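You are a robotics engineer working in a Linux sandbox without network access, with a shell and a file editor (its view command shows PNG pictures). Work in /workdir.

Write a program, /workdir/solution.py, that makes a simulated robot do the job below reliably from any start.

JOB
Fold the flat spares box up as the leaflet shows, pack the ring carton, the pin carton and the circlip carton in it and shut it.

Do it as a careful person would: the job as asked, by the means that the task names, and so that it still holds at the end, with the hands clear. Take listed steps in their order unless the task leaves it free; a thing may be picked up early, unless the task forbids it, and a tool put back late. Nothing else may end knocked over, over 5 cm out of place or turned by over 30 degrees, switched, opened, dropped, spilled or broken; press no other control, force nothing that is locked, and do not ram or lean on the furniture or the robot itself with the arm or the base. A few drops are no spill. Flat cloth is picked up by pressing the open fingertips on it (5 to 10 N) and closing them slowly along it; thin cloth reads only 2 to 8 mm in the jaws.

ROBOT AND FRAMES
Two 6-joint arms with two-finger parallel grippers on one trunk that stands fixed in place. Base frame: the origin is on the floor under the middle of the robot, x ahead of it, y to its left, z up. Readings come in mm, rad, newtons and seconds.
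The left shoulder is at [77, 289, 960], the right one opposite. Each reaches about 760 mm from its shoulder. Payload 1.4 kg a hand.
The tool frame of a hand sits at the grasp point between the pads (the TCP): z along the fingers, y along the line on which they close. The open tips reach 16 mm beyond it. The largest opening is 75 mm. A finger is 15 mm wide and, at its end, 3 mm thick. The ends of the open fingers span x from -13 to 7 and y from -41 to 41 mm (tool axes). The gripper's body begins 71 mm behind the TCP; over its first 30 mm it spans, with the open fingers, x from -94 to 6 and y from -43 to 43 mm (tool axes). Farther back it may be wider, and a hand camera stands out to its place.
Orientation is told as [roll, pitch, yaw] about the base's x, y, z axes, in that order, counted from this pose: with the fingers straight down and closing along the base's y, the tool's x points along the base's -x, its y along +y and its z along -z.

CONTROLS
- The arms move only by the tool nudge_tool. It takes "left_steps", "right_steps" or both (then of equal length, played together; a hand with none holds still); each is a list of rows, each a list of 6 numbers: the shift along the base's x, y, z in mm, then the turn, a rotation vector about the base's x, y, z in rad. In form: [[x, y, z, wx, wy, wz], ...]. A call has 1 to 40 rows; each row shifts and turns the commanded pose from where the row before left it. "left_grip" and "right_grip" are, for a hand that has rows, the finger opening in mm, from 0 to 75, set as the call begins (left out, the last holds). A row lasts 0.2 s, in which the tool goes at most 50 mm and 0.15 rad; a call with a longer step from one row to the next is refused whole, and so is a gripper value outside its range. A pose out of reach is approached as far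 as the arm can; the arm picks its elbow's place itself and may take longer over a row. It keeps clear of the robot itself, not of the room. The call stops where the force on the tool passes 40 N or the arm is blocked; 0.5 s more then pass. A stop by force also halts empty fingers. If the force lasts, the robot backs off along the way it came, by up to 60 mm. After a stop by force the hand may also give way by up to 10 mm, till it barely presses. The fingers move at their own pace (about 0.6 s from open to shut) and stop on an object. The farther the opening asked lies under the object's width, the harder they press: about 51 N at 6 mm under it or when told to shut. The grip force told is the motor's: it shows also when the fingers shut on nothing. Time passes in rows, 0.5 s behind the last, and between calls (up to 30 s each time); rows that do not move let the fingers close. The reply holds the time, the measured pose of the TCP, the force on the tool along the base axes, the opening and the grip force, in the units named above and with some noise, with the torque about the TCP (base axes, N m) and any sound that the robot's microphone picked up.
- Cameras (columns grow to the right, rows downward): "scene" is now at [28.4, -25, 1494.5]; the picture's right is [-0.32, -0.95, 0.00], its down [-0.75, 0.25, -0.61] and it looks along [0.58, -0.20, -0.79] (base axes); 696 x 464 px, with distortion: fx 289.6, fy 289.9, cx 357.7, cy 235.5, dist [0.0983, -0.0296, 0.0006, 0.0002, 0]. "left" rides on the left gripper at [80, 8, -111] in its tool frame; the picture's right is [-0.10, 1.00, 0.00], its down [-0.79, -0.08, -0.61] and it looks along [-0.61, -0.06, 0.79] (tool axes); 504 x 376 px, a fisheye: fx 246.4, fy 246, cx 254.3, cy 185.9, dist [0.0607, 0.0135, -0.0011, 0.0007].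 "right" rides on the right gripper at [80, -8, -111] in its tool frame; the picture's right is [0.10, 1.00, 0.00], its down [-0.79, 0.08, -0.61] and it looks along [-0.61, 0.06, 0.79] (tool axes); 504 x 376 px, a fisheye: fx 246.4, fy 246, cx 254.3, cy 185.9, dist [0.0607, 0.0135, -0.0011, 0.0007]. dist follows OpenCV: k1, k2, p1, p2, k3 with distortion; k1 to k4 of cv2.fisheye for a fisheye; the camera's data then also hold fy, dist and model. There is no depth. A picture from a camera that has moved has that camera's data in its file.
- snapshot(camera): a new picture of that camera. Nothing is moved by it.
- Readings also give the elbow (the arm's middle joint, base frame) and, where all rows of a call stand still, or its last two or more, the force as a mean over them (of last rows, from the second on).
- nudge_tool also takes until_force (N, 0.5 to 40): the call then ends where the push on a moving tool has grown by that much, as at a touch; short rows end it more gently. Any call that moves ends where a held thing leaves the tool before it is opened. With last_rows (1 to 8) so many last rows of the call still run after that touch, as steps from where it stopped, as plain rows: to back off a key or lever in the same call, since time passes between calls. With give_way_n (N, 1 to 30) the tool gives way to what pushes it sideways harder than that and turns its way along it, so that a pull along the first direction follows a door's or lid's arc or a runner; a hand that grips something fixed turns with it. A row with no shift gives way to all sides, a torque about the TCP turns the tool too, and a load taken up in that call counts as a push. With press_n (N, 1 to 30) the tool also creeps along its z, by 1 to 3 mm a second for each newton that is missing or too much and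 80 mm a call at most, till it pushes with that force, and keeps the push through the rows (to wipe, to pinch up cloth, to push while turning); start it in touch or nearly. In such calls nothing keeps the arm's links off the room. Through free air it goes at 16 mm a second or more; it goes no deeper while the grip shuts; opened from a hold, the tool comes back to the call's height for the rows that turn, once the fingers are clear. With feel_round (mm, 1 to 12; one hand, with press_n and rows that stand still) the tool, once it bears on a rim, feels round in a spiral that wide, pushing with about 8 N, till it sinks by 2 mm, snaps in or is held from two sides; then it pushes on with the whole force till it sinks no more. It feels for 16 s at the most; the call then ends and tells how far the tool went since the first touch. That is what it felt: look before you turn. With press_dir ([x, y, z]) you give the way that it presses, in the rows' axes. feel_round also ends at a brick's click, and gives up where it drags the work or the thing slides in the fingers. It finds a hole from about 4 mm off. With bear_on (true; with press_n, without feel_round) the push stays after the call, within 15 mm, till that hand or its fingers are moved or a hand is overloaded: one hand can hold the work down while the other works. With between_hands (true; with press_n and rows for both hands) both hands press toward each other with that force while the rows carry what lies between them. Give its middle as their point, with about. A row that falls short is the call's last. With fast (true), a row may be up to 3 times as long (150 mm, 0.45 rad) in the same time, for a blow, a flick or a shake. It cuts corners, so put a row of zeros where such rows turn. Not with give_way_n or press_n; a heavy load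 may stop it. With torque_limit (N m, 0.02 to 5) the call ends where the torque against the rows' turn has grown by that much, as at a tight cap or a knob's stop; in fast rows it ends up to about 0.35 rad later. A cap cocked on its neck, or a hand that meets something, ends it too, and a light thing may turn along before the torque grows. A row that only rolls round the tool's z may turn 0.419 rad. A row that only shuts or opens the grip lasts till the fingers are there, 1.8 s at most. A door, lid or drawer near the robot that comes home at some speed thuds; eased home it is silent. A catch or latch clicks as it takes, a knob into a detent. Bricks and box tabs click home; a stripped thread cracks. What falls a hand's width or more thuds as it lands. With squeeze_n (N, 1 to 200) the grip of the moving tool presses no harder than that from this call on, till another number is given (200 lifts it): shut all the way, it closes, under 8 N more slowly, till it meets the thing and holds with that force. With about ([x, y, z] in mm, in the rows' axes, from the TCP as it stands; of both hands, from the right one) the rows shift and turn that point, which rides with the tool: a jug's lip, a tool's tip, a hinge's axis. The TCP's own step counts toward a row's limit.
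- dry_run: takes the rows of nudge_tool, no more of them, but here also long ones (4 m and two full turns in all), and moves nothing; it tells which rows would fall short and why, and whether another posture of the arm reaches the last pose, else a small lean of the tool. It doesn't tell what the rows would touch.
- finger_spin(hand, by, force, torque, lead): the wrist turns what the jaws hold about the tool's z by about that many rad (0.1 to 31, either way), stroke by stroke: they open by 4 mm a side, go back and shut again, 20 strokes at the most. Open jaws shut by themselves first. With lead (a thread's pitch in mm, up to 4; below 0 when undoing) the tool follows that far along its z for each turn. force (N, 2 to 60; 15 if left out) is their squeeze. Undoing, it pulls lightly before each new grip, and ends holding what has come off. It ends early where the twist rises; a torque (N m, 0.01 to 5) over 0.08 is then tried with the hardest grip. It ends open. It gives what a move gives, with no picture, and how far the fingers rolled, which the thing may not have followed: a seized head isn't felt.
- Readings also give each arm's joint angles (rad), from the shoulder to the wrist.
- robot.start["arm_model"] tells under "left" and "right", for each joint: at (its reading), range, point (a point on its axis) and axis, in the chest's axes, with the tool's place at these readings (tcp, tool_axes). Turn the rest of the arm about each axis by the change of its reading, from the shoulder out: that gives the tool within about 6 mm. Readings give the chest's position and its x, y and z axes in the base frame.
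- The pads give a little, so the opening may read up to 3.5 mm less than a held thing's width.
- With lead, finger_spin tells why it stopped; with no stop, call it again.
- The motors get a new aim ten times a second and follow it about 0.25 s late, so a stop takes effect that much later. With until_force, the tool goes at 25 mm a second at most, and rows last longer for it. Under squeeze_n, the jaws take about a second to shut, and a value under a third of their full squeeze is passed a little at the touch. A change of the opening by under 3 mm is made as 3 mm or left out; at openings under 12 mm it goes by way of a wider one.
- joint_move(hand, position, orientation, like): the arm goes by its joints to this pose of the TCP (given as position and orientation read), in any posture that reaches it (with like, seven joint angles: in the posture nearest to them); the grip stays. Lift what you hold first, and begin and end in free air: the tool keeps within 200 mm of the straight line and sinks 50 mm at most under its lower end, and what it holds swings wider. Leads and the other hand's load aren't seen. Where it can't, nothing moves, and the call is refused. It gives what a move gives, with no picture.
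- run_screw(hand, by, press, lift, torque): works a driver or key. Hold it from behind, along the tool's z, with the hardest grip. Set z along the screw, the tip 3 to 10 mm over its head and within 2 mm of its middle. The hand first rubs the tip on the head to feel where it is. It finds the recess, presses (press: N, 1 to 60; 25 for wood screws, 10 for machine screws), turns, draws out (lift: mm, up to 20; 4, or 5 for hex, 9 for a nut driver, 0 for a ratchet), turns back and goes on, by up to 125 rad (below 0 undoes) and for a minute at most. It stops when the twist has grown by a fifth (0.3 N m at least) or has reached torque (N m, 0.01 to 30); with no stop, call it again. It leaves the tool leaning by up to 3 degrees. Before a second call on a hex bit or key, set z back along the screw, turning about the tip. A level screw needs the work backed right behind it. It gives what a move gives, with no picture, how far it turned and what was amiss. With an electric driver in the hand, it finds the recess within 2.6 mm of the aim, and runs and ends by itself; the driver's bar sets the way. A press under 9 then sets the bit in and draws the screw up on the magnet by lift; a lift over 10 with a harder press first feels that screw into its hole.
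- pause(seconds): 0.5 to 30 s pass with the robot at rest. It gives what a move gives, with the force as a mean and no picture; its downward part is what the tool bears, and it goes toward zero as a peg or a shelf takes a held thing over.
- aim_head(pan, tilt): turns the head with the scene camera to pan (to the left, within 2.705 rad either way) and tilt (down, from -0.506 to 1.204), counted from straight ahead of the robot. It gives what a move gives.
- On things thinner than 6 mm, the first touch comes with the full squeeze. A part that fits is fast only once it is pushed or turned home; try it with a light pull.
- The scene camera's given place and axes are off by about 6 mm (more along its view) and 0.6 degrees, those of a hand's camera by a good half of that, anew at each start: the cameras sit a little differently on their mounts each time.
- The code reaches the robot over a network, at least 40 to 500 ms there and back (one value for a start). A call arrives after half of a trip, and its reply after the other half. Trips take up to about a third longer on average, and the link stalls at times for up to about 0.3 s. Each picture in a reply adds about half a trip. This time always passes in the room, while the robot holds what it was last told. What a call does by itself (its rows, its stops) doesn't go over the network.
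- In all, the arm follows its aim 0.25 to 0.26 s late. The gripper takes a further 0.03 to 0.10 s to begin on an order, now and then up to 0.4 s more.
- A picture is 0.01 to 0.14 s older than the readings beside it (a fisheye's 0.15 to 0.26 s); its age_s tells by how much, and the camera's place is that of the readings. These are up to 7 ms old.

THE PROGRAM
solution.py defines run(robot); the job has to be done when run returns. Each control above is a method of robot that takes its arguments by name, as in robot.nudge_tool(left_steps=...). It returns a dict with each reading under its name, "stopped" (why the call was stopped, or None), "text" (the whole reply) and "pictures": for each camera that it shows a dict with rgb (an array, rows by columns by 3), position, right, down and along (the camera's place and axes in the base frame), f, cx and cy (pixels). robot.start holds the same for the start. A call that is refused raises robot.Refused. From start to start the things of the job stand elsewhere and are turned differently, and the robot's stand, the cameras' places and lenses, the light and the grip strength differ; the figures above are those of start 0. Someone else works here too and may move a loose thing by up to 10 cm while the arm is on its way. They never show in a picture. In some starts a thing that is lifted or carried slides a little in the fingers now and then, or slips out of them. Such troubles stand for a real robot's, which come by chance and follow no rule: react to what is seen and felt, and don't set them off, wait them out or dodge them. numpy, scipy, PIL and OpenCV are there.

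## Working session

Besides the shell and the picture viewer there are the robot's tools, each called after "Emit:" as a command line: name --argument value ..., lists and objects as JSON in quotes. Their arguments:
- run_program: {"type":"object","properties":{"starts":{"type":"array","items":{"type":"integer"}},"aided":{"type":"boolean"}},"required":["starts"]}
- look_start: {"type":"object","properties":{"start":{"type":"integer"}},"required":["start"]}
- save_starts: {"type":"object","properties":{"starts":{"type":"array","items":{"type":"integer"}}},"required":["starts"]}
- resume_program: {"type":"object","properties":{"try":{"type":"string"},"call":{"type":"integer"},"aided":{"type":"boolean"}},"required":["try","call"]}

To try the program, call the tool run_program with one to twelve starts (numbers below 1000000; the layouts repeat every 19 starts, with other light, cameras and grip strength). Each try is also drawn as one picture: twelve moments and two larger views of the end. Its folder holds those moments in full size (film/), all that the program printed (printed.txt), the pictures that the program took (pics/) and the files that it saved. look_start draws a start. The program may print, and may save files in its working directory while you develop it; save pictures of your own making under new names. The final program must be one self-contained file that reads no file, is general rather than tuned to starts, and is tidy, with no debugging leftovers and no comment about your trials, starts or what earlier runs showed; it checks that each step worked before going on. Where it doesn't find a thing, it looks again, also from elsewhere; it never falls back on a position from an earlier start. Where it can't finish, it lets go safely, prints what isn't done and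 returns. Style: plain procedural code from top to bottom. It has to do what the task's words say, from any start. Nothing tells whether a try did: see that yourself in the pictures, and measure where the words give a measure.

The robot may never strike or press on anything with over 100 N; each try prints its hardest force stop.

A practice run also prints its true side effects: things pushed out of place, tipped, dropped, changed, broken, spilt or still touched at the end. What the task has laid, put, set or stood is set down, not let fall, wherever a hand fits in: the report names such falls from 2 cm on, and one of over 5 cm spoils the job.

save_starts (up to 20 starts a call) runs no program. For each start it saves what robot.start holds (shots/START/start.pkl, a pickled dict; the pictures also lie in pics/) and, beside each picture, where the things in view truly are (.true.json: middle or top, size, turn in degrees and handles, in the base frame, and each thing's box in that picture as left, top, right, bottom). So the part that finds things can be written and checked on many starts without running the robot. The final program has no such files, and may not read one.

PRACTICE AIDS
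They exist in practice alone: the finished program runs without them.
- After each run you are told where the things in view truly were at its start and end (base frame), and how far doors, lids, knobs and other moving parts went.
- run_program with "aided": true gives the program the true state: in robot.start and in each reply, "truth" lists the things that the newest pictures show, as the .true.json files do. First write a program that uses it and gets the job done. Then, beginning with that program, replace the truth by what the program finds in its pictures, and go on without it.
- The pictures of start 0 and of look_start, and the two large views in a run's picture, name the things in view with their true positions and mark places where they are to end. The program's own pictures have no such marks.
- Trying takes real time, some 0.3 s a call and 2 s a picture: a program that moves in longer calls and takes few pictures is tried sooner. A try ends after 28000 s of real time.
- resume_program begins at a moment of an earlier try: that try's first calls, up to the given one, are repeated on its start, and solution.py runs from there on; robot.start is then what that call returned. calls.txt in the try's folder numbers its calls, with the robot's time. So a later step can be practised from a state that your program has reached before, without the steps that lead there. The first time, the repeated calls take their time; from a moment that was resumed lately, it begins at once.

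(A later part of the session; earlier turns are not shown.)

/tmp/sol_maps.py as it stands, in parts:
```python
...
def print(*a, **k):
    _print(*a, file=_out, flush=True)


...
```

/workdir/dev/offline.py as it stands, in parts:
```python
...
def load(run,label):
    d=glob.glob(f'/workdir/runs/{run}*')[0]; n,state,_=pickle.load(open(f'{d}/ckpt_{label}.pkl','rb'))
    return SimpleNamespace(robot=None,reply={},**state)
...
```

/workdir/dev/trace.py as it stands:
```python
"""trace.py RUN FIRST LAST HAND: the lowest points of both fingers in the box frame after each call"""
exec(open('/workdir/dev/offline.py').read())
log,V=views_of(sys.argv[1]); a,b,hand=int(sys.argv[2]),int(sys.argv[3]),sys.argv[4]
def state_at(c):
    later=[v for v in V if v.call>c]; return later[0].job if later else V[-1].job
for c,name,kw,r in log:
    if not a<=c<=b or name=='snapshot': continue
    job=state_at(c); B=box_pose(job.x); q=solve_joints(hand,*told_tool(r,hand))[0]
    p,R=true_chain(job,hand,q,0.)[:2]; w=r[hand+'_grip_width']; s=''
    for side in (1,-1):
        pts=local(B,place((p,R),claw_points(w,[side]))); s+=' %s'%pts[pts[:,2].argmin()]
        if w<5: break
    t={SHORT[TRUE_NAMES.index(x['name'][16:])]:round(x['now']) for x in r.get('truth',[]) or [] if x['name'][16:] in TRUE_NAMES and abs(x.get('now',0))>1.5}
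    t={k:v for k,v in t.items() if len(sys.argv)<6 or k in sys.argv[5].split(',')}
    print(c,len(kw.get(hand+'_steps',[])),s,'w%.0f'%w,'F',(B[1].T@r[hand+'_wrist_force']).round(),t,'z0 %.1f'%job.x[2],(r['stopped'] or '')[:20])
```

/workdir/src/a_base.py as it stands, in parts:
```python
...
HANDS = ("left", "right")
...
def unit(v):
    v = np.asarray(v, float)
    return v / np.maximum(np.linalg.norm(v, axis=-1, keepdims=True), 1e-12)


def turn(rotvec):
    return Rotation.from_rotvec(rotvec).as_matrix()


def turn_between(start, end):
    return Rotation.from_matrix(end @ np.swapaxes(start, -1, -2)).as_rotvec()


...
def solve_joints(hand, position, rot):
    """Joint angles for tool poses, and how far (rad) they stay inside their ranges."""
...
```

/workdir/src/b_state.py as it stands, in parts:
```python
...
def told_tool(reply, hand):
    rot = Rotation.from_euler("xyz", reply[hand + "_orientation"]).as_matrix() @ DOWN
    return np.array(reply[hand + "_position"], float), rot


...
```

```bash
cd /workdir; python3 dev/trace.py 074_start14 67 73 right; python3 dev/trace.py 074_start14 96 102 left; python3 dev/trace.py 074_start14 110 116 left; python3 dev/trace.py 074_start3 36 40 right; cat >> dev/trace.py <<'E'
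E
cat > /tmp/v6.py <<'E'
exec(open('/workdir/dev/offline.py').read())
for run,hand in (('074_start7','right'),('074_start3','right'),('074_start14','right'),('074_start0','right'),('074_start0','left'),('074_start8','right'),('074_start8','left'),('074_start5','right'),('074_start5','left'),('073','right'),('073','left')):
    log,views=pickle.load(open(glob.glob(f'/workdir/runs/{run}*')[0]+'/log.pkl','rb'))
    st=pickle.load(open('/workdir/shots/%s/start.pkl'%glob.glob(f'/workdir/runs/{run}*')[0].split('start')[-1],'rb')); p,R=told_tool(st,hand); res=[]
    for c,name,kw,r in log:
        if name!='nudge_tool' or hand+'_steps' not in kw: continue
        rows=np.array(kw[hand+'_steps']); m,M=told_tool(r,hand)
        if r['stopped']: rows=rows[:int(r['stopped'].split('row ')[1].split()[0])]
        for row in rows: p=p+row[:3]; R=turn(row[3:])@R
        res.append((np.linalg.norm(p-m),np.linalg.norm(turn_between(M,R)),c,(p-m).round(),((solve_joints(hand,p,R)[0]-solve_joints(hand,m,M)[0])*100).round(),bool(r['stopped'])))
        if r['stopped'] or 'out of reach' in r['text']: p,R=m,M
    res.sort(key=lambda x:-x[0]-1000*x[-1]); print(run,hand,*['\n   %.0f %.2f %d %s %s %s'%x for x in res[:2]])
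E
python3 /tmp/v6.py
```

```text
68 6  [154.4 -49.3  -0.6] [ 78.4 -61.9   7.5] w75 F [-5. -3.  6.] {} z0 742.6 
69 2  [154.7 -48.8  -0.7] [ 78.9 -62.2   7. ] w75 F [-9. -6.  7.] {} z0 742.6 
70 10  [137.3 -46.    3.3] [ 61.8 -59.7  14. ] w75 F [10. -2.  3.] {} z0 742.6 
71 4  [ 78.6 -46.7   4.3] [  7.  -62.   29.3] w75 F [ 7.  1. -4.] {} z0 742.6 
72 0  [ 76.2 -47.    4.4] [  4.8 -62.4  30.1] w75 F [ 6.  1. -4.] {} z0 742.6 
73 7  [151.3 -48.2  50. ] [ 75.5 -61.7  57.8] w75 F [-1.  1. -3.] {} z0 742.6 
97 6  [75.6 17.  10.1] [151.4   4.2   1.2] w75 F [0. 1. 7.] {} z0 741.7 
98 2  [76.1 18.1 10.1] [151.7   4.2   1.2] w75 F [-9.  4.  7.] {} z0 741.7 
99 10  [65.5 16.5 11.6] [141.1   2.5   2.8] w75 F [12. -1. -0.] {} z0 741.7 
100 4  [ 7.9 21.8 30.9] [79.3  6.2  5.3] w75 F [ 5. -0. -1.] {} z0 741.7 
101 0  [ 3.3 22.9 32.5] [74.1  7.2  5.5] w75 F [ 4. -1. -2.] {} z0 741.7 
102 7  [80.4 16.1 56.9] [156.2   2.1  49.2] w75 F [-2.  0. -3.] {} z0 741.7 
111 6  [77.9 24.2  8.5] [153.8  11.4   0.4] w75 F [-1.  3.  7.] {} z0 741.7 
112 2  [77.8 23.9  8.4] [153.7  11.    0.2] w75 F [1. 1. 9.] {} z0 741.7 
113 10  [66.3 22.2  9.9] [142.2   9.9   0.9] w75 F [11.  1. -2.] {} z0 741.7 
114 4  [ 4.1 35.1 33.4] [74.6 18.9  6. ] w75 F [ 5. -2. -2.] {} z0 741.7 
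115 0  [ 3.2 35.  34.3] [73.6 18.7  6.8] w75 F [ 6. -2. -3.] {} z0 741.7 
116 7  [81.2 24.6 54.4] [157.1  11.2  47.1] w75 F [-1. -1. -2.] {} z0 741.7 
37 6  [153.9  -0.1  -1.7] [76.9 -1.   6.6] w75 F [2. 0. 4.] {} z0 742.7 
38 2  [154.   -0.4  -1.7] [77.  -0.2  6.1] w75 F [10.  7.  5.] {} z0 742.7 
39 10  [141.1   5.3  -1.3] [64.1  5.7  7.1] w75 F [11.  2.  3.] {} z0 742.7 
40 4  [144.3   3.7   3.3] [67.3  3.5 11.3] w75 F [ 1.  0. -0.] {'s+': 4} z0 742.7 stopped in row 4 (ri
074_start7 right 
   100 0.29 40 [71. 15. 68.] [ -5.  -6.  -5. -14.  -8.   4.] True 
   99 0.29 72 [71. 13. 68.] [ -5.  -7.  -4. -15.  -8.   5.] True
074_start3 right 
   102 0.29 40 [68. 19. 73.] [ -5.  -8.  -3. -14.  -7.   5.] True 
   96 0.28 72 [66. 18. 67.] [ -4.  -6.  -4. -13.  -9.   6.] True
074_start14 right 
   86 0.27 102 [-27. -47. -66.] [  1.  10.   4.   5. -21.   5.] False 
   86 0.27 94 [-27. -47. -66.] [  1.  10.   5.   4. -21.   5.] False
074_start0 right 
   95 0.27 44 [74. -1. 60.] [ -6.  -5.  -6.  -9. -13.   5.] False 
   95 0.27 45 [75. -3. 58.] [ -6.  -5.  -6. -10. -13.   6.] False
074_start0 left 
   97 0.29 46 [-68.  32. -61.] [-1. 12.  7. 10. 12. -3.] False 
   97 0.29 45 [-68.  32. -61.] [-1. 12.  7. 10. 11. -3.] False
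074_start8 right 
   113 0.34 144 [-73. -49. -70.] [  2.  12.   7.  14. -10.   2.] False 
   113 0.34 143 [-73. -49. -70.] [  1.  12.   8.  14. -10.   2.] False
074_start8 left 
   112 0.35 163 [-88.  36. -60.] [-3. 12.  8. 15.  8. -2.] False 
   112 0.35 162 [-87.  35. -60.] [-3. 12.  8. 15.  8. -2.] False
074_start5 right 
   87 0.29 40 [57. 45. 48.] [ -0.  -6.  -7. -18.   2.  -3.] False 
   85 0.29 41 [58. 44. 45.] [ -0.  -5.  -6. -19.   1.  -3.] False
074_start5 left 
   2 0.01 167 [-2. -1.  1.] [-0. -0.  0.  1. -1.  0.] True 
   91 0.30 351 [-49.  56. -53.] [-1. 10.  5. 11. 15. -3.] False
073 right 
   113 0.31 661 [-34. -57. -92.] [  0.  17.   6.   1. -23.   7.] False 
   113 0.30 654 [-35. -56. -92.] [  1.  17.   6.   1. -22.   7.] False
073 left 
   14 0.31 423 [ 3. -7. 12.] [ 1. -2.  2.  5. -2. 27.] True 
   84 0.26 93 [-65.  29. -45.] [-2. 12.  6.  8.  7. -2.] False
```

```bash
cd /workdir; cat > /tmp/v6.py <<'E'
exec(open('/workdir/dev/offline.py').read())
out=[]
for d in sorted(glob.glob('/workdir/runs/07[34]*')):
    log,views=pickle.load(open(d+'/log.pkl','rb')); del views
    st=pickle.load(open('/workdir/shots/%s/start.pkl'%d.split('start')[-1],'rb'))
    for hand in HANDS:
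      p,R=told_tool(st,hand); m0=p
      for c,name,kw,r in log:
        if name!='nudge_tool' or hand+'_steps' not in kw: continue
        rows=np.array(kw[hand+'_steps']); m,M=told_tool(r,hand); p0=p
        if r['stopped']: rows=rows[:int(r['stopped'].split('row ')[1].split()[0])]
        for row in rows: p=p+row[:3]; R=turn(row[3:])@R
        blocked='blocked' in (r['stopped'] or '') and hand in r['stopped']
        if blocked or (np.linalg.norm(p-m)>88 and np.linalg.norm(p-p0)>8): out.append((np.linalg.norm(p-m),d[-10:],hand[0],c,len(rows),np.linalg.norm(p-p0),np.linalg.norm(m-m0),(m-m0)@unit(p-m),np.linalg.norm(turn_between(M,R)),((solve_joints(hand,p,R)[0]-solve_joints(hand,m,M)[0])*100).round(),blocked))
        if r['stopped'] or 'out of reach' in r['text']: p,R=m,M
        m0=m
for o in sorted(out,key=lambda o:-o[0])[:42]: print('%.0f %s %s %d rows %d aim %.0f hand %.0f along %.0f rot %.2f %s %s'%o)
E
python3 /tmp/v6.py; grep -h "blocked" runs/0[0-6]*/out.txt | wc -l
```

```text
113 073_start4 r 649 rows 11 aim 91 hand 22 along 20 rot 0.30 [  0.  17.   6.  -1. -22.   7.] False
110 074_start8 r 141 rows 10 aim 44 hand 7 along 5 rot 0.33 [  1.  12.   7.  13. -10.   2.] False
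108 074_start8 l 158 rows 10 aim 47 hand 5 along 5 rot 0.33 [-3. 12.  7. 14.  8. -2.] False
102 074_start8 r 127 rows 10 aim 38 hand 4 along 4 rot 0.28 [  2.  13.   7.   8. -10.   2.] False
102 074_start3 r 40 rows 4 aim 60 hand 6 along 1 rot 0.29 [ -5.  -8.  -3. -14.  -7.   5.] True
101 073_start4 r 535 rows 4 aim 66 hand 3 along 1 rot 0.22 [ 3. 10. 10.  1. -8. -1.] False
100 074_start8 r 115 rows 10 aim 35 hand 4 along 3 rot 0.27 [  2.  12.   8.   6. -10.   2.] False
100 074_start7 r 40 rows 4 aim 59 hand 7 along 2 rot 0.29 [ -5.  -6.  -5. -14.  -8.   4.] True
99 074_start7 r 72 rows 4 aim 53 hand 7 along 1 rot 0.29 [ -5.  -7.  -4. -15.  -8.   5.] True
97 074_start7 r 88 rows 4 aim 52 hand 7 along 1 rot 0.29 [ -4.  -7.  -4. -15.  -7.   5.] True
97 074_start7 l 39 rows 10 aim 38 hand 5 along 4 rot 0.26 [-2. 13.  7.  5.  9. -2.] False
96 074_start3 r 72 rows 4 aim 56 hand 5 along 1 rot 0.28 [ -4.  -6.  -4. -13.  -9.   6.] True
95 074_start0 r 44 rows 4 aim 9 hand 5 along 4 rot 0.27 [ -6.  -5.  -6.  -9. -13.   5.] False
95 074_start7 l 103 rows 10 aim 46 hand 6 along 5 rot 0.28 [-1. 14.  5.  9.  4. -2.] False
95 074_start3 r 88 rows 4 aim 53 hand 6 along 2 rot 0.28 [ -4.  -6.  -5. -14.  -8.   5.] True
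94 074_start7 r 56 rows 4 aim 54 hand 7 along 1 rot 0.28 [ -4.  -6.  -5. -14.  -7.   5.] True
94 074_start3 l 103 rows 10 aim 47 hand 6 along 5 rot 0.29 [-1. 10.  8. 11. 10. -2.] False
93 074_start0 r 345 rows 5 aim 109 hand 10 along 9 rot 0.25 [ 0. 13.  7.  3. -7.  1.] False
93 073_start4 r 502 rows 4 aim 53 hand 3 along 0 rot 0.19 [ 2.  6. 18. -6. -7. -1.] False
92 074_start7 l 55 rows 10 aim 39 hand 4 along 1 rot 0.25 [-1. 12.  7.  4. 12. -2.] False
92 074_start0 l 345 rows 5 aim 8 hand 2 along 1 rot 0.30 [ 0.  9.  6. 10. 20. -5.] False
92 074_start0 l 339 rows 5 aim 16 hand 2 along 2 rot 0.30 [ 0.  9.  6. 10. 20. -5.] False
92 074_start7 l 71 rows 10 aim 41 hand 4 along 2 rot 0.24 [-1. 13.  5.  5. 11. -4.] False
92 074_start0 r 372 rows 11 aim 98 hand 21 along 15 rot 0.23 [ 0. 11.  7.  6.  3. -1.] False
92 074_start0 r 235 rows 11 aim 96 hand 19 along 16 rot 0.18 [ 0. 13.  6. -2. -4. -1.] False
92 074_start0 r 405 rows 11 aim 129 hand 23 along 20 rot 0.23 [  0.  11.   6.   1. -13.   1.] False
91 074_start0 l 351 rows 5 aim 8 hand 2 along 1 rot 0.30 [ 0.  9.  6. 10. 20. -5.] False
91 074_start0 r 217 rows 11 aim 131 hand 26 along 24 rot 0.18 [ 0. 14.  6. -1. -1. -1.] False
91 074_start3 r 56 rows 5 aim 59 hand 7 along 2 rot 0.26 [ -4.  -6.  -4. -12.  -8.   5.] True
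91 074_start8 r 424 rows 11 aim 111 hand 25 along 23 rot 0.19 [ 0. 13.  6. -1. -7.  1.] False
91 073_start4 r 59 rows 6 aim 16 hand 1 along 0 rot 0.22 [-0. 11.  6. -1. 14. -2.] False
91 074_start0 r 96 rows 7 aim 34 hand 2 along 1 rot 0.21 [-0. 11.  6. -1. 13. -2.] False
91 073_start4 r 44 rows 6 aim 32 hand 2 along 1 rot 0.21 [ 0. 11.  7. -1. 13. -1.] False
91 074_start8 l 177 rows 10 aim 19 hand 2 along 1 rot 0.23 [-1. 13.  6.  3.  6. -1.] False
90 074_start5 l 166 rows 20 aim 80 hand 25 along 15 rot 0.39 [ -8.   8.   5.   2. -31.  29.] False
90 073_start4 r 74 rows 12 aim 12 hand 1 along 1 rot 0.22 [-0. 12.  6. -0. 14. -2.] False
90 074_start0 l 40 rows 10 aim 39 hand 5 along 3 rot 0.26 [-1. 11.  6.  7. 11. -3.] False
90 074_start0 r 84 rows 11 aim 108 hand 23 along 20 rot 0.21 [ 0. 12.  6. -0. 12. -2.] False
90 074_start0 r 109 rows 6 aim 14 hand 1 along 0 rot 0.22 [-0. 12.  5.  0. 13. -2.] False
90 073_start4 r 32 rows 11 aim 108 hand 22 along 19 rot 0.21 [ 0. 12.  6. -0. 12. -1.] False
90 074_start0 r 388 rows 11 aim 99 hand 21 along 18 rot 0.18 [-0. 13.  7. -2.  1.  1.] False
90 074_start0 r 399 rows 6 aim 22 hand 4 along 1 rot 0.18 [-0. 13.  7. -2. -0.  1.] False
8
```

```bash
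cd /workdir; grep "blocked" runs/0[0-6]*/out.txt | cut -c1-150; cat > /tmp/v7.py <<'E'
exec(open('/workdir/dev/offline.py').read())
for run,cs,h in (('074_start7',(39,40),'right'),('074_start3',(55,56),'right'),('074_start0',(40,41,42),'right'),('073',(87,88),'right')):
    log,views=pickle.load(open(glob.glob(f'/workdir/runs/{run}*')[0]+'/log.pkl','rb'))
    for c,name,kw,r in log:
        if c in cs: print(run,c,'clock',r['clock'],'q',(solve_joints(h,*told_tool(r,h))[0]*100).round(),np.array(kw[h+'_steps'])[-5:,:3].round().tolist(),r[h+'_wrist_force'])
E
python3 /tmp/v7.py
```

```text
runs/026_start13/out.txt:   [34] stopped in row 7 (right hand): the arm was blocked (hand on something outside); the commanded pose is now the measure
runs/030_start2/out.txt:   [44] stopped in row 3 (left hand): the arm was blocked (hand on something outside); the commanded pose is now the measured 
runs/030_start2/out.txt:  stopped at 32 stopped in row 3 (left hand): the arm was blocked (hand on something outside); the commanded pose is now the m
runs/030_start2/out.txt:   [55] stopped in row 3 (left hand): the arm was blocked (hand on something outside); the commanded pose is now the measured 
runs/030_start2/out.txt:  stopped at 29 stopped in row 3 (left hand): the arm was blocked (hand on something outside); the commanded pose is now the m
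runs/030_start2/out.txt:   [66] stopped in row 3 (left hand): the arm was blocked (hand on something outside); the commanded pose is now the measured 
runs/030_start2/out.txt:  stopped at 29 stopped in row 3 (left hand): the arm was blocked (hand on something outside); the commanded pose is now the m
runs/032_start11/out.txt:   [46] stopped in row 5 (right hand): the arm was blocked (hand on something outside); the commanded pose is now the measure
074_start7 39 clock 88.1 q [ 86. 121.  85.  62.  42.  86.] [[12.0, 4.0, 8.0], [4.0, 2.0, 4.0], [1.0, 2.0, 3.0], [1.0, 2.0, 3.0], [1.0, 2.0, 3.0]] [-16.0, -11.3, 1.9]
074_start7 40 clock 90.2 q [ 86. 121.  84.  65.  43.  87.] [[11.0, 6.0, 39.0], [2.0, 2.0, 11.0], [0.0, 1.0, 4.0], [0.0, 0.0, 3.0]] [-2.8, -4.4, 0.6]
074_start3 55 clock 126.0 q [ 96. 121.  86.  60.  43.  92.] [[12.0, 5.0, 9.0], [4.0, 2.0, 5.0], [1.0, 2.0, 3.0], [1.0, 2.0, 3.0], [1.0, 2.0, 3.0]] [-17.2, -15.5, 3.9]
074_start3 56 clock 128.2 q [ 96. 118.  88.  59.  45.  93.] [[5.0, 4.0, 21.0], [5.0, 3.0, 22.0], [-1.0, -0.0, 8.0], [-0.0, 1.0, 4.0], [0.0, 0.0, 3.0]] [0.1, 0.4, -0.1]
074_start0 40 clock 97.0 q [ 88.  85. 163.   7.  20.  52.] [[11.0, 0.0, 6.0], [4.0, 1.0, 4.0], [1.0, 2.0, 3.0], [1.0, 2.0, 3.0], [1.0, 2.0, 3.0]] [-13.9, -5.5, 2.9]
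074_start0 41 clock 98.7 q [ 88.  83. 163.   8.  21.  53.] [[10.0, 5.0, 31.0], [-1.0, -2.0, 4.0], [6.0, 5.0, 11.0], [2.0, 0.0, 4.0]] [-8.9, 0.9, -5.5]
074_start0 42 clock 100.5 q [ 88.  83. 163.   9.  21.  53.] [[0.0, 1.0, 1.0], [1.0, -1.0, 2.0], [-0.0, -2.0, 0.0], [-0.0, -2.0, 0.0]] [-10.0, 1.2, -6.0]
073 87 clock 158.6 q [103.  61. 211. -18.  22.  54.] [[11.0, 3.0, 6.0], [3.0, 2.0, 3.0], [1.0, 2.0, 2.0], [1.0, 2.0, 2.0], [1.0, 2.0, 2.0]] [-11.0, -6.0, 2.3]
073 88 clock 160.1 q [102.  59. 210. -15.  26.  56.] [[13.0, 4.0, 22.0], [2.0, 3.0, 10.0], [2.0, 1.0, 4.0], [2.0, 1.0, 4.0]] [-9.2, -0.1, -7.3]
```

```bash
cd /workdir && wc -l src/* && cat src/a_base.py src/b_state.py
```

```text
   303 src/a_base.py
   217 src/b_state.py
   258 src/c_vision.py
   150 src/d_things.py
   186 src/e_motion.py
   205 src/f_clear.py
   134 src/g_survey.py
   166 src/h_hold.py
   266 src/i_fold.py
   172 src/j_slide.py
   221 src/k_walls.py
   185 src/l_lid.py
   155 src/m_pack.py
   193 src/n_shut.py
    89 src/z_dev.py
  2900 total
"""Folds a flat mailer box, packs three cartons in it and shuts it.

Lengths are in mm and angles in rad unless a name says otherwise. A pose is a
pair (position, rotation matrix) in the robot's base frame. The box frame has
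its origin in the middle of the floor panel, u along the creases of the front
and back walls, v toward the lid and w up.
"""
from types import SimpleNamespace

import cv2
import numpy as np
from scipy.spatial.transform import Rotation

HANDS = ("left", "right")
OTHER = {"left": "right", "right": "left"}
EX, EY, EZ = np.eye(3)
DOWN = np.diag([-1.0, 1.0, -1.0])
DEG = np.pi / 180


class Failed(Exception):
    """A step of the job could not be done."""


# ---------------------------------------------------------------- geometry

def unit(v):
    v = np.asarray(v, float)
    return v / np.maximum(np.linalg.norm(v, axis=-1, keepdims=True), 1e-12)


def turn(rotvec):
    return Rotation.from_rotvec(rotvec).as_matrix()


def turn_between(start, end):
    return Rotation.from_matrix(end @ np.swapaxes(start, -1, -2)).as_rotvec()


def spin(axis, angle):
    """Rotation matrices about base axis 0, 1 or 2."""
    angle = np.asarray(angle, float)
    i, j = (axis + 1) % 3, (axis + 2) % 3
    m = np.zeros(angle.shape + (3, 3))
    m[..., axis, axis] = 1
    m[..., i, i] = m[..., j, j] = np.cos(angle)
    m[..., j, i] = np.sin(angle)
    m[..., i, j] = -np.sin(angle)
    return m


def place(pose, points):
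    return np.asarray(points, float) @ pose[1].T + pose[0]


def local(pose, points):
    return (np.asarray(points, float) - pose[0]) @ pose[1]


def turned(rot, points):
    return np.einsum("...ij,nj->...ni", rot, points)


def heading_of(way):
    return np.arctan2(way[1], way[0])


def between(table, at):
    """Rows of a table at fractional indices."""
    return np.stack([np.interp(at, np.arange(len(table)), column) for column in table.T], -1)


def wrap(angle):
    return (angle + np.pi) % (2 * np.pi) - np.pi


def project(lens, pose, points):
    """Pixels of base-frame points for a camera at pose."""
    q = local(pose, points)
    d = lens["dist"]
    if lens["model"] == "fisheye":
        r = np.hypot(q[..., 0], q[..., 1])
        angle = np.minimum(np.arctan2(r, q[..., 2]), 1.9)
        t = angle ** 2
        scale = angle * (1 + t * (d[0] + t * (d[1] + t * (d[2] + t * d[3])))) / np.maximum(r, 1e-9)
        x, y = q[..., 0] * scale, q[..., 1] * scale
    else:
        depth = np.maximum(q[..., 2], 1.0)
        a, b = q[..., 0] / depth, q[..., 1] / depth
        t = np.minimum(a * a + b * b, 3.0)
        k = 1 + t * (d[0] + t * (d[1] + t * d[4]))
        x = a * k + 2 * d[2] * a * b + d[3] * (t + 2 * a * a)
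        y = b * k + 2 * d[3] * a * b + d[2] * (t + 2 * b * b)
    return np.stack([lens["f"] * x + lens["cx"], lens["fy"] * y + lens["cy"]], -1)


def told_pose(picture):
    u, _, vt = np.linalg.svd(np.array([picture[k] for k in ("right", "down", "along")], float).T)
    return np.array(picture["position"], float), u @ vt


# ---------------------------------------------------------------- the arms

ARM_BASE = {"left": np.array([60.0, 300.0, 960.0]), "right": np.array([60.0, -300.0, 960.0])}
SHOULDER, UPPER_ARM, WRIST_DROP = 20.0, 264.0, 74.0
FOREARM = np.array([245.0, 0.0, 60.0])
WRIST_IN_TOOL = np.array([-44.0, 0.0, -166.3])
JOINT_LOW = np.array([-2.5, -1.536, 0.035, -1.536, -1.536, -2.059])
JOINT_HIGH = np.array([2.5, 2.059, 3.054, 1.536, 1.536, 2.059])
LINK_MASS = np.array([1.3, 0.95, 0.45, 0.4, 0.75])


def chain(hand, q):
    """Tool position and rotation, and a point on and the axis of each joint."""
    q = np.asarray(q, float)
    yaw = spin(2, q[..., 0])
    fore = q[..., 1] + q[..., 2] - np.pi / 2
    pitch = yaw @ spin(1, fore + q[..., 3] - np.pi / 2)
    side = pitch @ spin(0, q[..., 4])
    rot = side @ spin(2, q[..., 5]) @ DOWN
    shoulder = ARM_BASE[hand] + yaw[..., 0] * SHOULDER
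    elbow = shoulder + (yaw @ spin(1, q[..., 1]))[..., 2] * UPPER_ARM
    knuckle = elbow + yaw @ spin(1, fore) @ FOREARM
    wrist = knuckle - pitch[..., 2] * WRIST_DROP
    points = np.stack([ARM_BASE[hand] + 0 * wrist, shoulder, elbow, knuckle, wrist, wrist], -2)
    axes = np.stack([yaw[..., 2], yaw[..., 1], yaw[..., 1], yaw[..., 1], pitch[..., 0], side[..., 2]], -2)
    return wrist - rot @ WRIST_IN_TOOL, rot, points, axes


def solve_joints(hand, position, rot):
    """Joint angles for tool poses, and how far (rad) they stay inside their ranges."""
    wrist = position + rot @ WRIST_IN_TOOL - ARM_BASE[hand]
    q0 = np.arctan2(wrist[..., 1], wrist[..., 0])
    m = spin(2, -q0) @ rot @ DOWN
    q4 = -np.arcsin(np.clip(m[..., 1, 2], -1, 1))
    pitch = np.arctan2(m[..., 0, 2], m[..., 2, 2])
    q5 = np.arctan2(m[..., 1, 0], m[..., 1, 1])
    r = np.hypot(wrist[..., 0], wrist[..., 1]) - SHOULDER + WRIST_DROP * np.sin(pitch)
    z = wrist[..., 2] + WRIST_DROP * np.cos(pitch)
    fore = np.linalg.norm(FOREARM)
    cos_bend = (r * r + z * z - UPPER_ARM ** 2 - fore ** 2) / (2 * UPPER_ARM * fore)
    bend = np.arccos(np.clip(cos_bend, -1, 1))
    q1 = np.arctan2(r, z) - np.arctan2(fore * np.sin(bend), UPPER_ARM + fore * np.cos(bend))
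    q2 = bend + np.arctan2(FOREARM[2], FOREARM[0])
    q = np.stack([q0, q1, q2, pitch - q1 - q2 + np.pi, q4, q5], -1)
    room = np.minimum(q - JOINT_LOW, JOINT_HIGH - q).min(-1)
    return q, np.minimum(room, bend - 0.2 - np.maximum(cos_bend - 1, 0) * 3)


def gravity_load(hand, q):
    """Rough torque (N m) of the arm's weight about each joint."""
    tool, _, points, axes = chain(hand, q)
    ends = np.concatenate([points[..., 1:5, :], (0.75 * points[..., 5, :] + 0.25 * tool)[..., None, :],
                           (0.45 * points[..., 5, :] + 0.55 * tool)[..., None, :]], -2)
    middles = (ends[..., :-1, :] + ends[..., 1:, :]) / 2
    lever = middles[..., None, :, :] - points[..., :, None, :]
    carried = np.arange(1, 6)[None, :] >= np.arange(6)[:, None]
    moment = (lever * (carried * LINK_MASS)[..., None]).sum(-2)
    return -9.81e-3 * (moment[..., 1] * axes[..., 0] - moment[..., 0] * axes[..., 1])


def twist_matrix(points, axes, at):
    """Shift and turn of the point at for a unit turn about each axis."""
    return np.vstack([np.cross(axes, at - points).T, axes.T])


# The hand, in tool axes. A finger is a claw: rows give z, its x from and to, and its thickness.
FINGER = np.array([[16, -5, 6, 2.5], [8, -11, 6.7, 3.5], [0, -18, 7.3, 6], [-10, -27, 8, 8.5], [-22, -37, 9, 12],
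                   [-40, -55, 10.5, 19], [-50, -75, 11.5, 24], [-62, -94, 12, 25]])
TIP = np.array([0.5, 0.0, 16.0])


def finger_points(opening, side):
    z = np.array([16, 12, 8, 4, 0, -5, -10, -16, -22, -28, -34, -40, -45, -50, -56, -62.0])
    back, front, thick = (np.interp(-z, -FINGER[:, 0], FINGER[:, k]) for k in (1, 2, 3))
    return np.array([[x, side * (opening / 2 + y), z[i]] for i in range(len(z))
                     for x in np.linspace(back[i], front[i], 2 + int((front[i] - back[i]) / 25))
                     for y in (0, thick[i])])


def grid_points(xs, ys, zs):
    return np.stack(np.meshgrid(xs, ys, zs), -1).reshape(-1, 3).astype(float)


PALM = grid_points(np.linspace(-94, 15, 5), np.linspace(-48, 48, 5), [-63, -92])
BARREL = np.array([[-44 + 32 * np.cos(a), 32 * np.sin(a), z]
                   for a in np.arange(8) * np.pi / 4 for z in (-120, -160, -195)])
CAMERA_BODY = np.vstack([grid_points([68, 108], [-25, 25], [-102, -142]), grid_points([15, 40], [-6, 6], [-120])])


def hand_parts(opening):
    return [finger_points(opening, 1), finger_points(opening, -1), PALM, BARREL, CAMERA_BODY]


# ---------------------------------------------------------------- the box

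HALF_CARD = 1.5
WALL_U, WALL_V, WALL_H = 96.5, 71.5, 48.1


def mirrored(half):
    return half + [(-u, v) for u, v in half[::-1]]


def box_panels():
    """Name, parent, a point of its crease, the way it extends from there, and its flat outline."""
    panels = [("floor", None, (0, 0), (0, 0), mirrored([(96.5, -71.5), (96.5, 71.5)]))]
    for s, tag in ((-1, "-"), (1, "+")):
        side = [(96.5, -68.3), (144.6, -68.3), (144.6, 68.3), (96.5, 68.3)]
        front = [(99.8, -68.3), (99.8, -126.8), (132, -126.8), (142.7, -107), (142.7, -68.3)]
        back = [(99.8, 68.3), (142.4, 68.3), (142.4, 105), (132.2, 124), (99.8, 124)]
        panels += [("side" + tag, "floor", (s * 96.5, 0), (s, 0), [(s * u, v) for u, v in side]),
                   ("front ear" + tag, "side" + tag, (0, -68.3), (0, -1), [(s * u, v) for u, v in front]),
                   ("back ear" + tag, "side" + tag, (0, 68.3), (0, 1), [(s * u, v) for u, v in back])]
    panels += [("front", "floor", (0, -71.5), (0, -1), mirrored([(97.8, -119.6), (97.8, -71.5)])),
               ("rim", "front", (0, -119.6), (0, -1), mirrored([(94, -126.6), (94, -119.6)])),
               ("inner", "rim", (0, -126.6), (0, -1), mirrored([(91, -170.6), (94, -126.6)])),
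               ("back", "floor", (0, 71.5), (0, 1), mirrored([(96, 71.5), (96, 119.6)])),
               ("lid", "back", (0, 119.6), (0, 1), mirrored([(92, 119.6), (92, 252.6)])),
               ("flap", "lid", (0, 252.6), (0, 1), mirrored([(86, 252.6), (75.5, 292)]))]
    wing = [(92, 127), (104, 130.5), (112, 138.3), (122, 152.3), (131.4, 171), (131.4, 231), (92, 245)]
    for s, tag in ((-1, "-"), (1, "+")):
        panels.append(("wing" + tag, "lid", (s * 92, 0), (s, 0), [(s * u, v) for u, v in wing]))
    names = [p[0] for p in panels]
    made = []
    for name, parent, point, way, outline in panels:
        corners = np.array(outline, float)
        ahead = np.roll(corners, -1, 0) - corners
        normals = unit(ahead[:, ::-1] * [1, -1])
        normals *= np.sign(((corners - corners.mean(0)) * normals).sum(1))[:, None]
        index = len(made)
        made.append(SimpleNamespace(
            name=name, parent=names.index(parent) if parent else -1, point=np.array([*point, 0.0]),
            way=np.array([*way, 0.0]), axis=np.cross([*way, 0.0], EZ), corners=corners, normals=normals,
            limits=(corners * normals).sum(1),
            line=(made[names.index(parent)].line + [index]) if parent else []))
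    return made


PANELS = box_panels()
INDEX = {p.name: i for i, p in enumerate(PANELS)}
TAG = {-1: "-", 1: "+"}
FRONT_PANELS = ("front", "rim", "inner", "front ear-", "front ear+")
LOCKED_PANELS = FRONT_PANELS + ("side-", "side+")
MOVED_BY = np.array([[k in p.line for k in range(1, len(PANELS))] for p in PANELS])


def panel_poses(box, folds):
    """Pose of every panel's flat coordinates; folds has the crease angle of each panel but the floor."""
    poses = [box]
    for panel, angle in zip(PANELS[1:], folds):
        rot = turn(panel.axis * angle)
        parent = poses[panel.parent]
        poses.append((place(parent, panel.point - rot @ panel.point), parent[1] @ rot))
    return poses


def outside(panel, flat_points):
    """How far points of a panel's plane lie outside its outline (below 0: inside)."""
    beyond = panel.normals @ flat_points[..., :2].reshape(-1, 2).T - panel.limits[:, None]
    return beyond.max(0).reshape(flat_points.shape[:-1])


def panel_distance(panel, pose, points):
    q = local(pose, points)
    return np.sqrt(np.maximum(outside(panel, q), 0) ** 2 + q[..., 2] ** 2) - HALF_CARD


def ray_depths(poses, eye, points, grow=0.0):
    """For each panel, where the rays from eye meet it, as a share of the way to points."""
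    depths = np.full((len(PANELS), len(points)), np.inf)
    for k, (panel, pose) in enumerate(zip(PANELS, poses)):
        start = local(pose, eye)
        way = (points - eye) @ pose[1]
        share = -start[2] / np.where(np.abs(way[:, 2]) < 1e-9, 1e-9, way[:, 2])
        hit = (share > 0) & (outside(panel, start + way * share[:, None]) < grow)
        depths[k, hit] = share[hit]
    return depths


def outline_samples(step=5.0):
    """Points on the panels' edges: panel, place, outward normal, and whether the edge is a crease."""
    rows = []
    for k, panel in enumerate(PANELS):
        for a, b, normal in zip(panel.corners, np.roll(panel.corners, -1, 0), panel.normals):
            length = np.linalg.norm(b - a)
            beyond = (a + b) / 2 + 0.5 * normal
            own = k > 0 and outside(PANELS[panel.parent], beyond) < 0
            if any(c.parent == k and outside(c, beyond) < 0 for c in PANELS) or length < 9:
                continue
            for s in np.linspace(3, length - 3, max(2, int(length / step))):
                p = a + (b - a) * s / length
                if panel.name == "inner" and normal[1] < -0.9:
                    if min(abs(abs(p[0]) - 35.5), abs(abs(p[0]) - 68.5)) < 3:
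                        continue
                    p = p - [0, 3.1 * (35.5 < abs(p[0]) < 68.5)]
                rows.append([k, *p, 0, *normal, 0, own])
    rows = np.array(rows)
    return SimpleNamespace(panel=rows[:, 0].astype(int), at=rows[:, 1:4], normal=rows[:, 4:7], crease=rows[:, 7] > 0)


EDGES = outline_samples()

# ---------------------------------------------------------------- what is known
# One Kalman filter holds the box's pose, its crease angles, the head camera's error and, for each
# arm, the errors that lie between its motors' readings and its true hand and camera.

FOLDS, HEAD = slice(6, 20), slice(20, 26)
STAND = [0, 1, 5]  # the box's x, y and yaw
JOINT_TERMS = 7
ARM_SPREAD = np.concatenate([
    [.015, .015, .015, .04, .04, .04], [.002, .002, .002, .003, .003, .003], [.008] * 6, [.008] * 6,
    [0, .001, .002, .01, .02, .02], [.002, .001, .001, .002, .002, .003], [0, 0, 0, .003, .003, .003],
    [3, 3, 3, .006, .006, .006], [2.5, 2.5, 2.5, .005, .005, .005]]) + 1e-6
ARM = {hand: slice(26 + i * len(ARM_SPREAD), 26 + (i + 1) * len(ARM_SPREAD)) for i, hand in enumerate(HANDS)}
HOME_JOINTS = np.array([0.0, 0.5, 1.6, 0.8, 0.0, 0.0])
TABLE_GUESS = 740.0
JOINT_LAG = np.array([.007, .006, .016, .016, .014, .013])
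LAG_PER_LOAD = np.array([0, .0019, 0, .003, 0, 0])
JOINT_STIFFNESS = np.array([80.0, 80.0, 80.0, 10.0, 10.0, 10.0])  # N m per rad between aim and reading
JOINT_FLEX = np.array([.0006, .0006, .0012, .008, .009, .009])     # rad per N m between reading and link


def told_tool(reply, hand):
    rot = Rotation.from_euler("xyz", reply[hand + "_orientation"]).as_matrix() @ DOWN
    return np.array(reply[hand + "_position"], float), rot


def new_job(robot):
    start = robot.start
    spread = np.concatenate([[1, 1, 15, 1e-4, 1e-4, 1e-2], [1e-3] * 14, [4, 4, 6, .008, .008, .008],
                             ARM_SPREAD, ARM_SPREAD])
    job = SimpleNamespace(robot=robot, x=np.zeros(len(spread)), cov=np.diag(spread ** 2), arms={}, reply=start,
                          cartons={}, packed={}, leaflet=(np.array([3000.0, 0, 0]), np.eye(3)), table=None,
                          clicks=0, locked=False, random=np.random.default_rng(0), variety=0.0)
    job.x[2] = TABLE_GUESS + HALF_CARD
    for hand in HANDS:
        tool = told_tool(start, hand)
        camera = told_pose(start["pictures"][hand])
        q = solve_joints(hand, *tool)[0]
        job.arms[hand] = SimpleNamespace(
            q=q, aim=q.copy(), way=np.zeros(6), opening=start[hand + "_grip_width"], lost=0.001,
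            mount=(local(tool, camera[0]), tool[1].T @ camera[1]), lag_scale=np.ones(6), holds=None,
            hold_aim=None, gripping=False, load=None)
    return job


def box_pose(x):
    return x[:3].copy(), spin(2, x[5]) @ spin(1, x[4]) @ spin(0, x[3])


def in_box(job, point):
    return place(box_pose(job.x), point)


def box_heading(job, way):
    """Base-frame heading of a level direction of the box frame."""
    return job.x[5] + heading_of(way)


def table_height(job):
    return job.x[2] - HALF_CARD


def present_panels(job):
    return panel_poses(box_pose(job.x), job.x[FOLDS])


def folded(job, angles):
    """The panels' poses with some creases at other angles."""
    return panel_poses(box_pose(job.x), [angles.get(p.name, now) for p, now in zip(PANELS[1:], job.x[FOLDS])])


def fold(job, name):
    return job.x[FOLDS][INDEX[name] - 1]


def expect(job, name, angle, spread):
    """Tells the filter that a crease has been moved."""
    i = FOLDS.start + INDEX[name] - 1
    job.x[i] = angle
    job.cov[i, :] = job.cov[:, i] = 0
    job.cov[i, i] = spread ** 2


def crease_spreads(job):
    return np.sqrt(np.diag(job.cov)[FOLDS])


def doubt(job, creases, spread):
    """Tells the filter that creases (panel indices) may have given, but for those that the tabs have locked."""
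    i = [FOLDS.start + k - 1 for k in creases if not (job.locked and PANELS[k].name in LOCKED_PANELS)]
    job.cov[i, i] += spread ** 2


def loosen(job, shift=0.0, folds=0.0):
    """Tells the filter that the box may have slid and its bent creases may have crept."""
    job.cov[STAND, STAND] += (shift * np.array([1, 1, 1 / 120])) ** 2
    doubt(job, 1 + np.flatnonzero(np.abs(job.x[FOLDS]) > 3 * DEG), folds)


def twin(job):
    """A copy of the job whose filter may be changed freely."""
    return SimpleNamespace(**{**vars(job), "x": job.x.copy(), "cov": job.cov.copy()})


def joint_terms(hand, q, way):
    """What each joint's error is made of: a constant, a wandering rest, runout, sag and play."""
    load = gravity_load(hand, q)
    one = np.ones_like(load)
    return np.stack([one, one, np.sin(q - HOME_JOINTS), np.cos(q - HOME_JOINTS) - 1,
                     load - [0, 7, 5, 0.4, 0, 0], way * one, np.tanh(load / 0.05)], -2)


def arm_errors(job, hand):
    values = job.x[ARM[hand]].reshape(-1, 6)
    return values[:JOINT_TERMS], values[JOINT_TERMS], values[JOINT_TERMS + 1]


def true_chain(job, hand, q, way):
    joints, foot, _ = arm_errors(job, hand)
    position, rot, points, axes = chain(hand, q + (joint_terms(hand, q, way) * joints).sum(-2))
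    lean = (ARM_BASE[hand] + foot[:3], turn(foot[3:]))
    return (place(lean, position - ARM_BASE[hand]), lean[1] @ rot,
            place(lean, points - ARM_BASE[hand]), axes @ lean[1].T)


def joint_lag(job, hand, q):
    """How far each joint stays behind its aim through friction."""
    return (JOINT_LAG + LAG_PER_LOAD * np.abs(gravity_load(hand, q))) * job.arms[hand].lag_scale


def joint_strain(job, hand):
    """The torque (N m) with which each joint pushes, beyond what friction explains."""
    arm = job.arms[hand]
    lag = 1.2 * joint_lag(job, hand, arm.q)
    return JOINT_STIFFNESS * (arm.aim - arm.q - np.clip(arm.aim - arm.q, -lag, lag))


def tool_pose(job, hand):
    arm = job.arms[hand]
    return true_chain(job, hand, arm.q - JOINT_FLEX * joint_strain(job, hand), arm.way)[:2]


def tip_place(job, hand, tip=TIP):
    return place(tool_pose(job, hand), tip)


def motor_joints(job, hand, position, rot):
    """The joint readings at which the true hand has these poses, and their room to the joints' ends."""
    joints, foot, _ = arm_errors(job, hand)
    lean = (ARM_BASE[hand] + foot[:3], turn(foot[3:]))
    true, room = solve_joints(hand, local(lean, position) + ARM_BASE[hand], lean[1].T @ rot)
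    q = true - joints[0]
    q = true - (joint_terms(hand, q, 0.0) * joints).sum(-2)
    slack = np.minimum(np.minimum(q - JOINT_LOW, JOINT_HIGH - q).min(-1), q[..., 2] - 0.44)
    return q, np.where(room < -0.1, room, slack)


def camera_mount(job, hand):
    mount, error = job.arms[hand].mount, arm_errors(job, hand)[2]
    return mount[0] + error[:3], turn(error[3:]) @ mount[1]


def camera_state(job, name, picture):
    """The camera's true pose, and how a change of the filter's state shifts and turns it."""
    told = told_pose(picture)
    slope = np.zeros((6, len(job.x)))
    if name == "scene":
        error = job.x[HEAD]
        slope[:, HEAD] = np.kron(np.eye(2), told[1])
        return (place(told, error[:3]), told[1] @ turn(error[3:])), slope
    arm = job.arms[name]
    rot = told[1] @ arm.mount[1].T
    q = solve_joints(name, told[0] - rot @ arm.mount[0], rot)[0]
    position, rot, points, axes = true_chain(job, name, q, arm.way)
    mount = camera_mount(job, name)
    eye = place((position, rot), mount[0])
    twist = twist_matrix(points, axes, eye)
    foot = np.hstack([np.eye(6)[:, :3], twist_matrix(ARM_BASE[name], np.eye(3), eye)])
    slope[:, ARM[name]] = np.hstack([twist * term for term in joint_terms(name, q, arm.way)]
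                                    + [foot, np.kron(np.eye(2), rot)])
    return (eye, rot @ mount[1]), slope


def absorb(job, slope, prior, change, posterior):
    """Takes into the filter what a fit found out about the quantities slope @ state."""
    gain = np.linalg.solve(prior, slope @ job.cov).T
    job.x = job.x + gain @ change
    job.cov = job.cov - gain @ (prior - posterior) @ gain.T
    job.cov = (job.cov + job.cov.T) / 2


def take_reply(job, reply):
    job.reply = reply
    job.clicks += sum(line.count("click") for line in reply["text"].splitlines() if line.startswith("heard"))
    for hand in HANDS:
        arm = job.arms[hand]
        q = solve_joints(hand, *told_tool(reply, hand))[0]
        keep = np.exp(-np.linalg.norm(q - arm.q) ** 1.5 / 0.8)
        i = np.arange(6, 12) + ARM[hand].start
        job.x[i] *= keep
        job.cov[i, :] *= keep
        job.cov[:, i] *= keep
        job.cov[i, i] += (1 - keep ** 2) * ARM_SPREAD[6:12] ** 2
        arm.q, arm.opening = q, reply[hand + "_grip_width"]


def arm_shapes(job, hand):
    """Point clouds whose hulls cover the hand and the arm's links."""
    arm = job.arms[hand]
    position, rot, points, axes = true_chain(job, hand, arm.q, arm.way)
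    ball = unit(grid_points([-1, 0, 1], [-1, 0, 1], [-1, 0, 1]))
    links = [np.concatenate([a + (b - a) * s + ball * radius for s in np.linspace(0, 1, 4)])
             for a, b, radius in ((points[0] - [0, 0, 60], points[1], 60), (points[1], points[2], 58),
                                  (points[2], points[3], 62), (points[3], points[4], 62),
                                  (points[4], points[4] + 80 * axes[4], 38))]
    return [place((position, rot), part) for part in hand_parts(arm.opening)] + links
```

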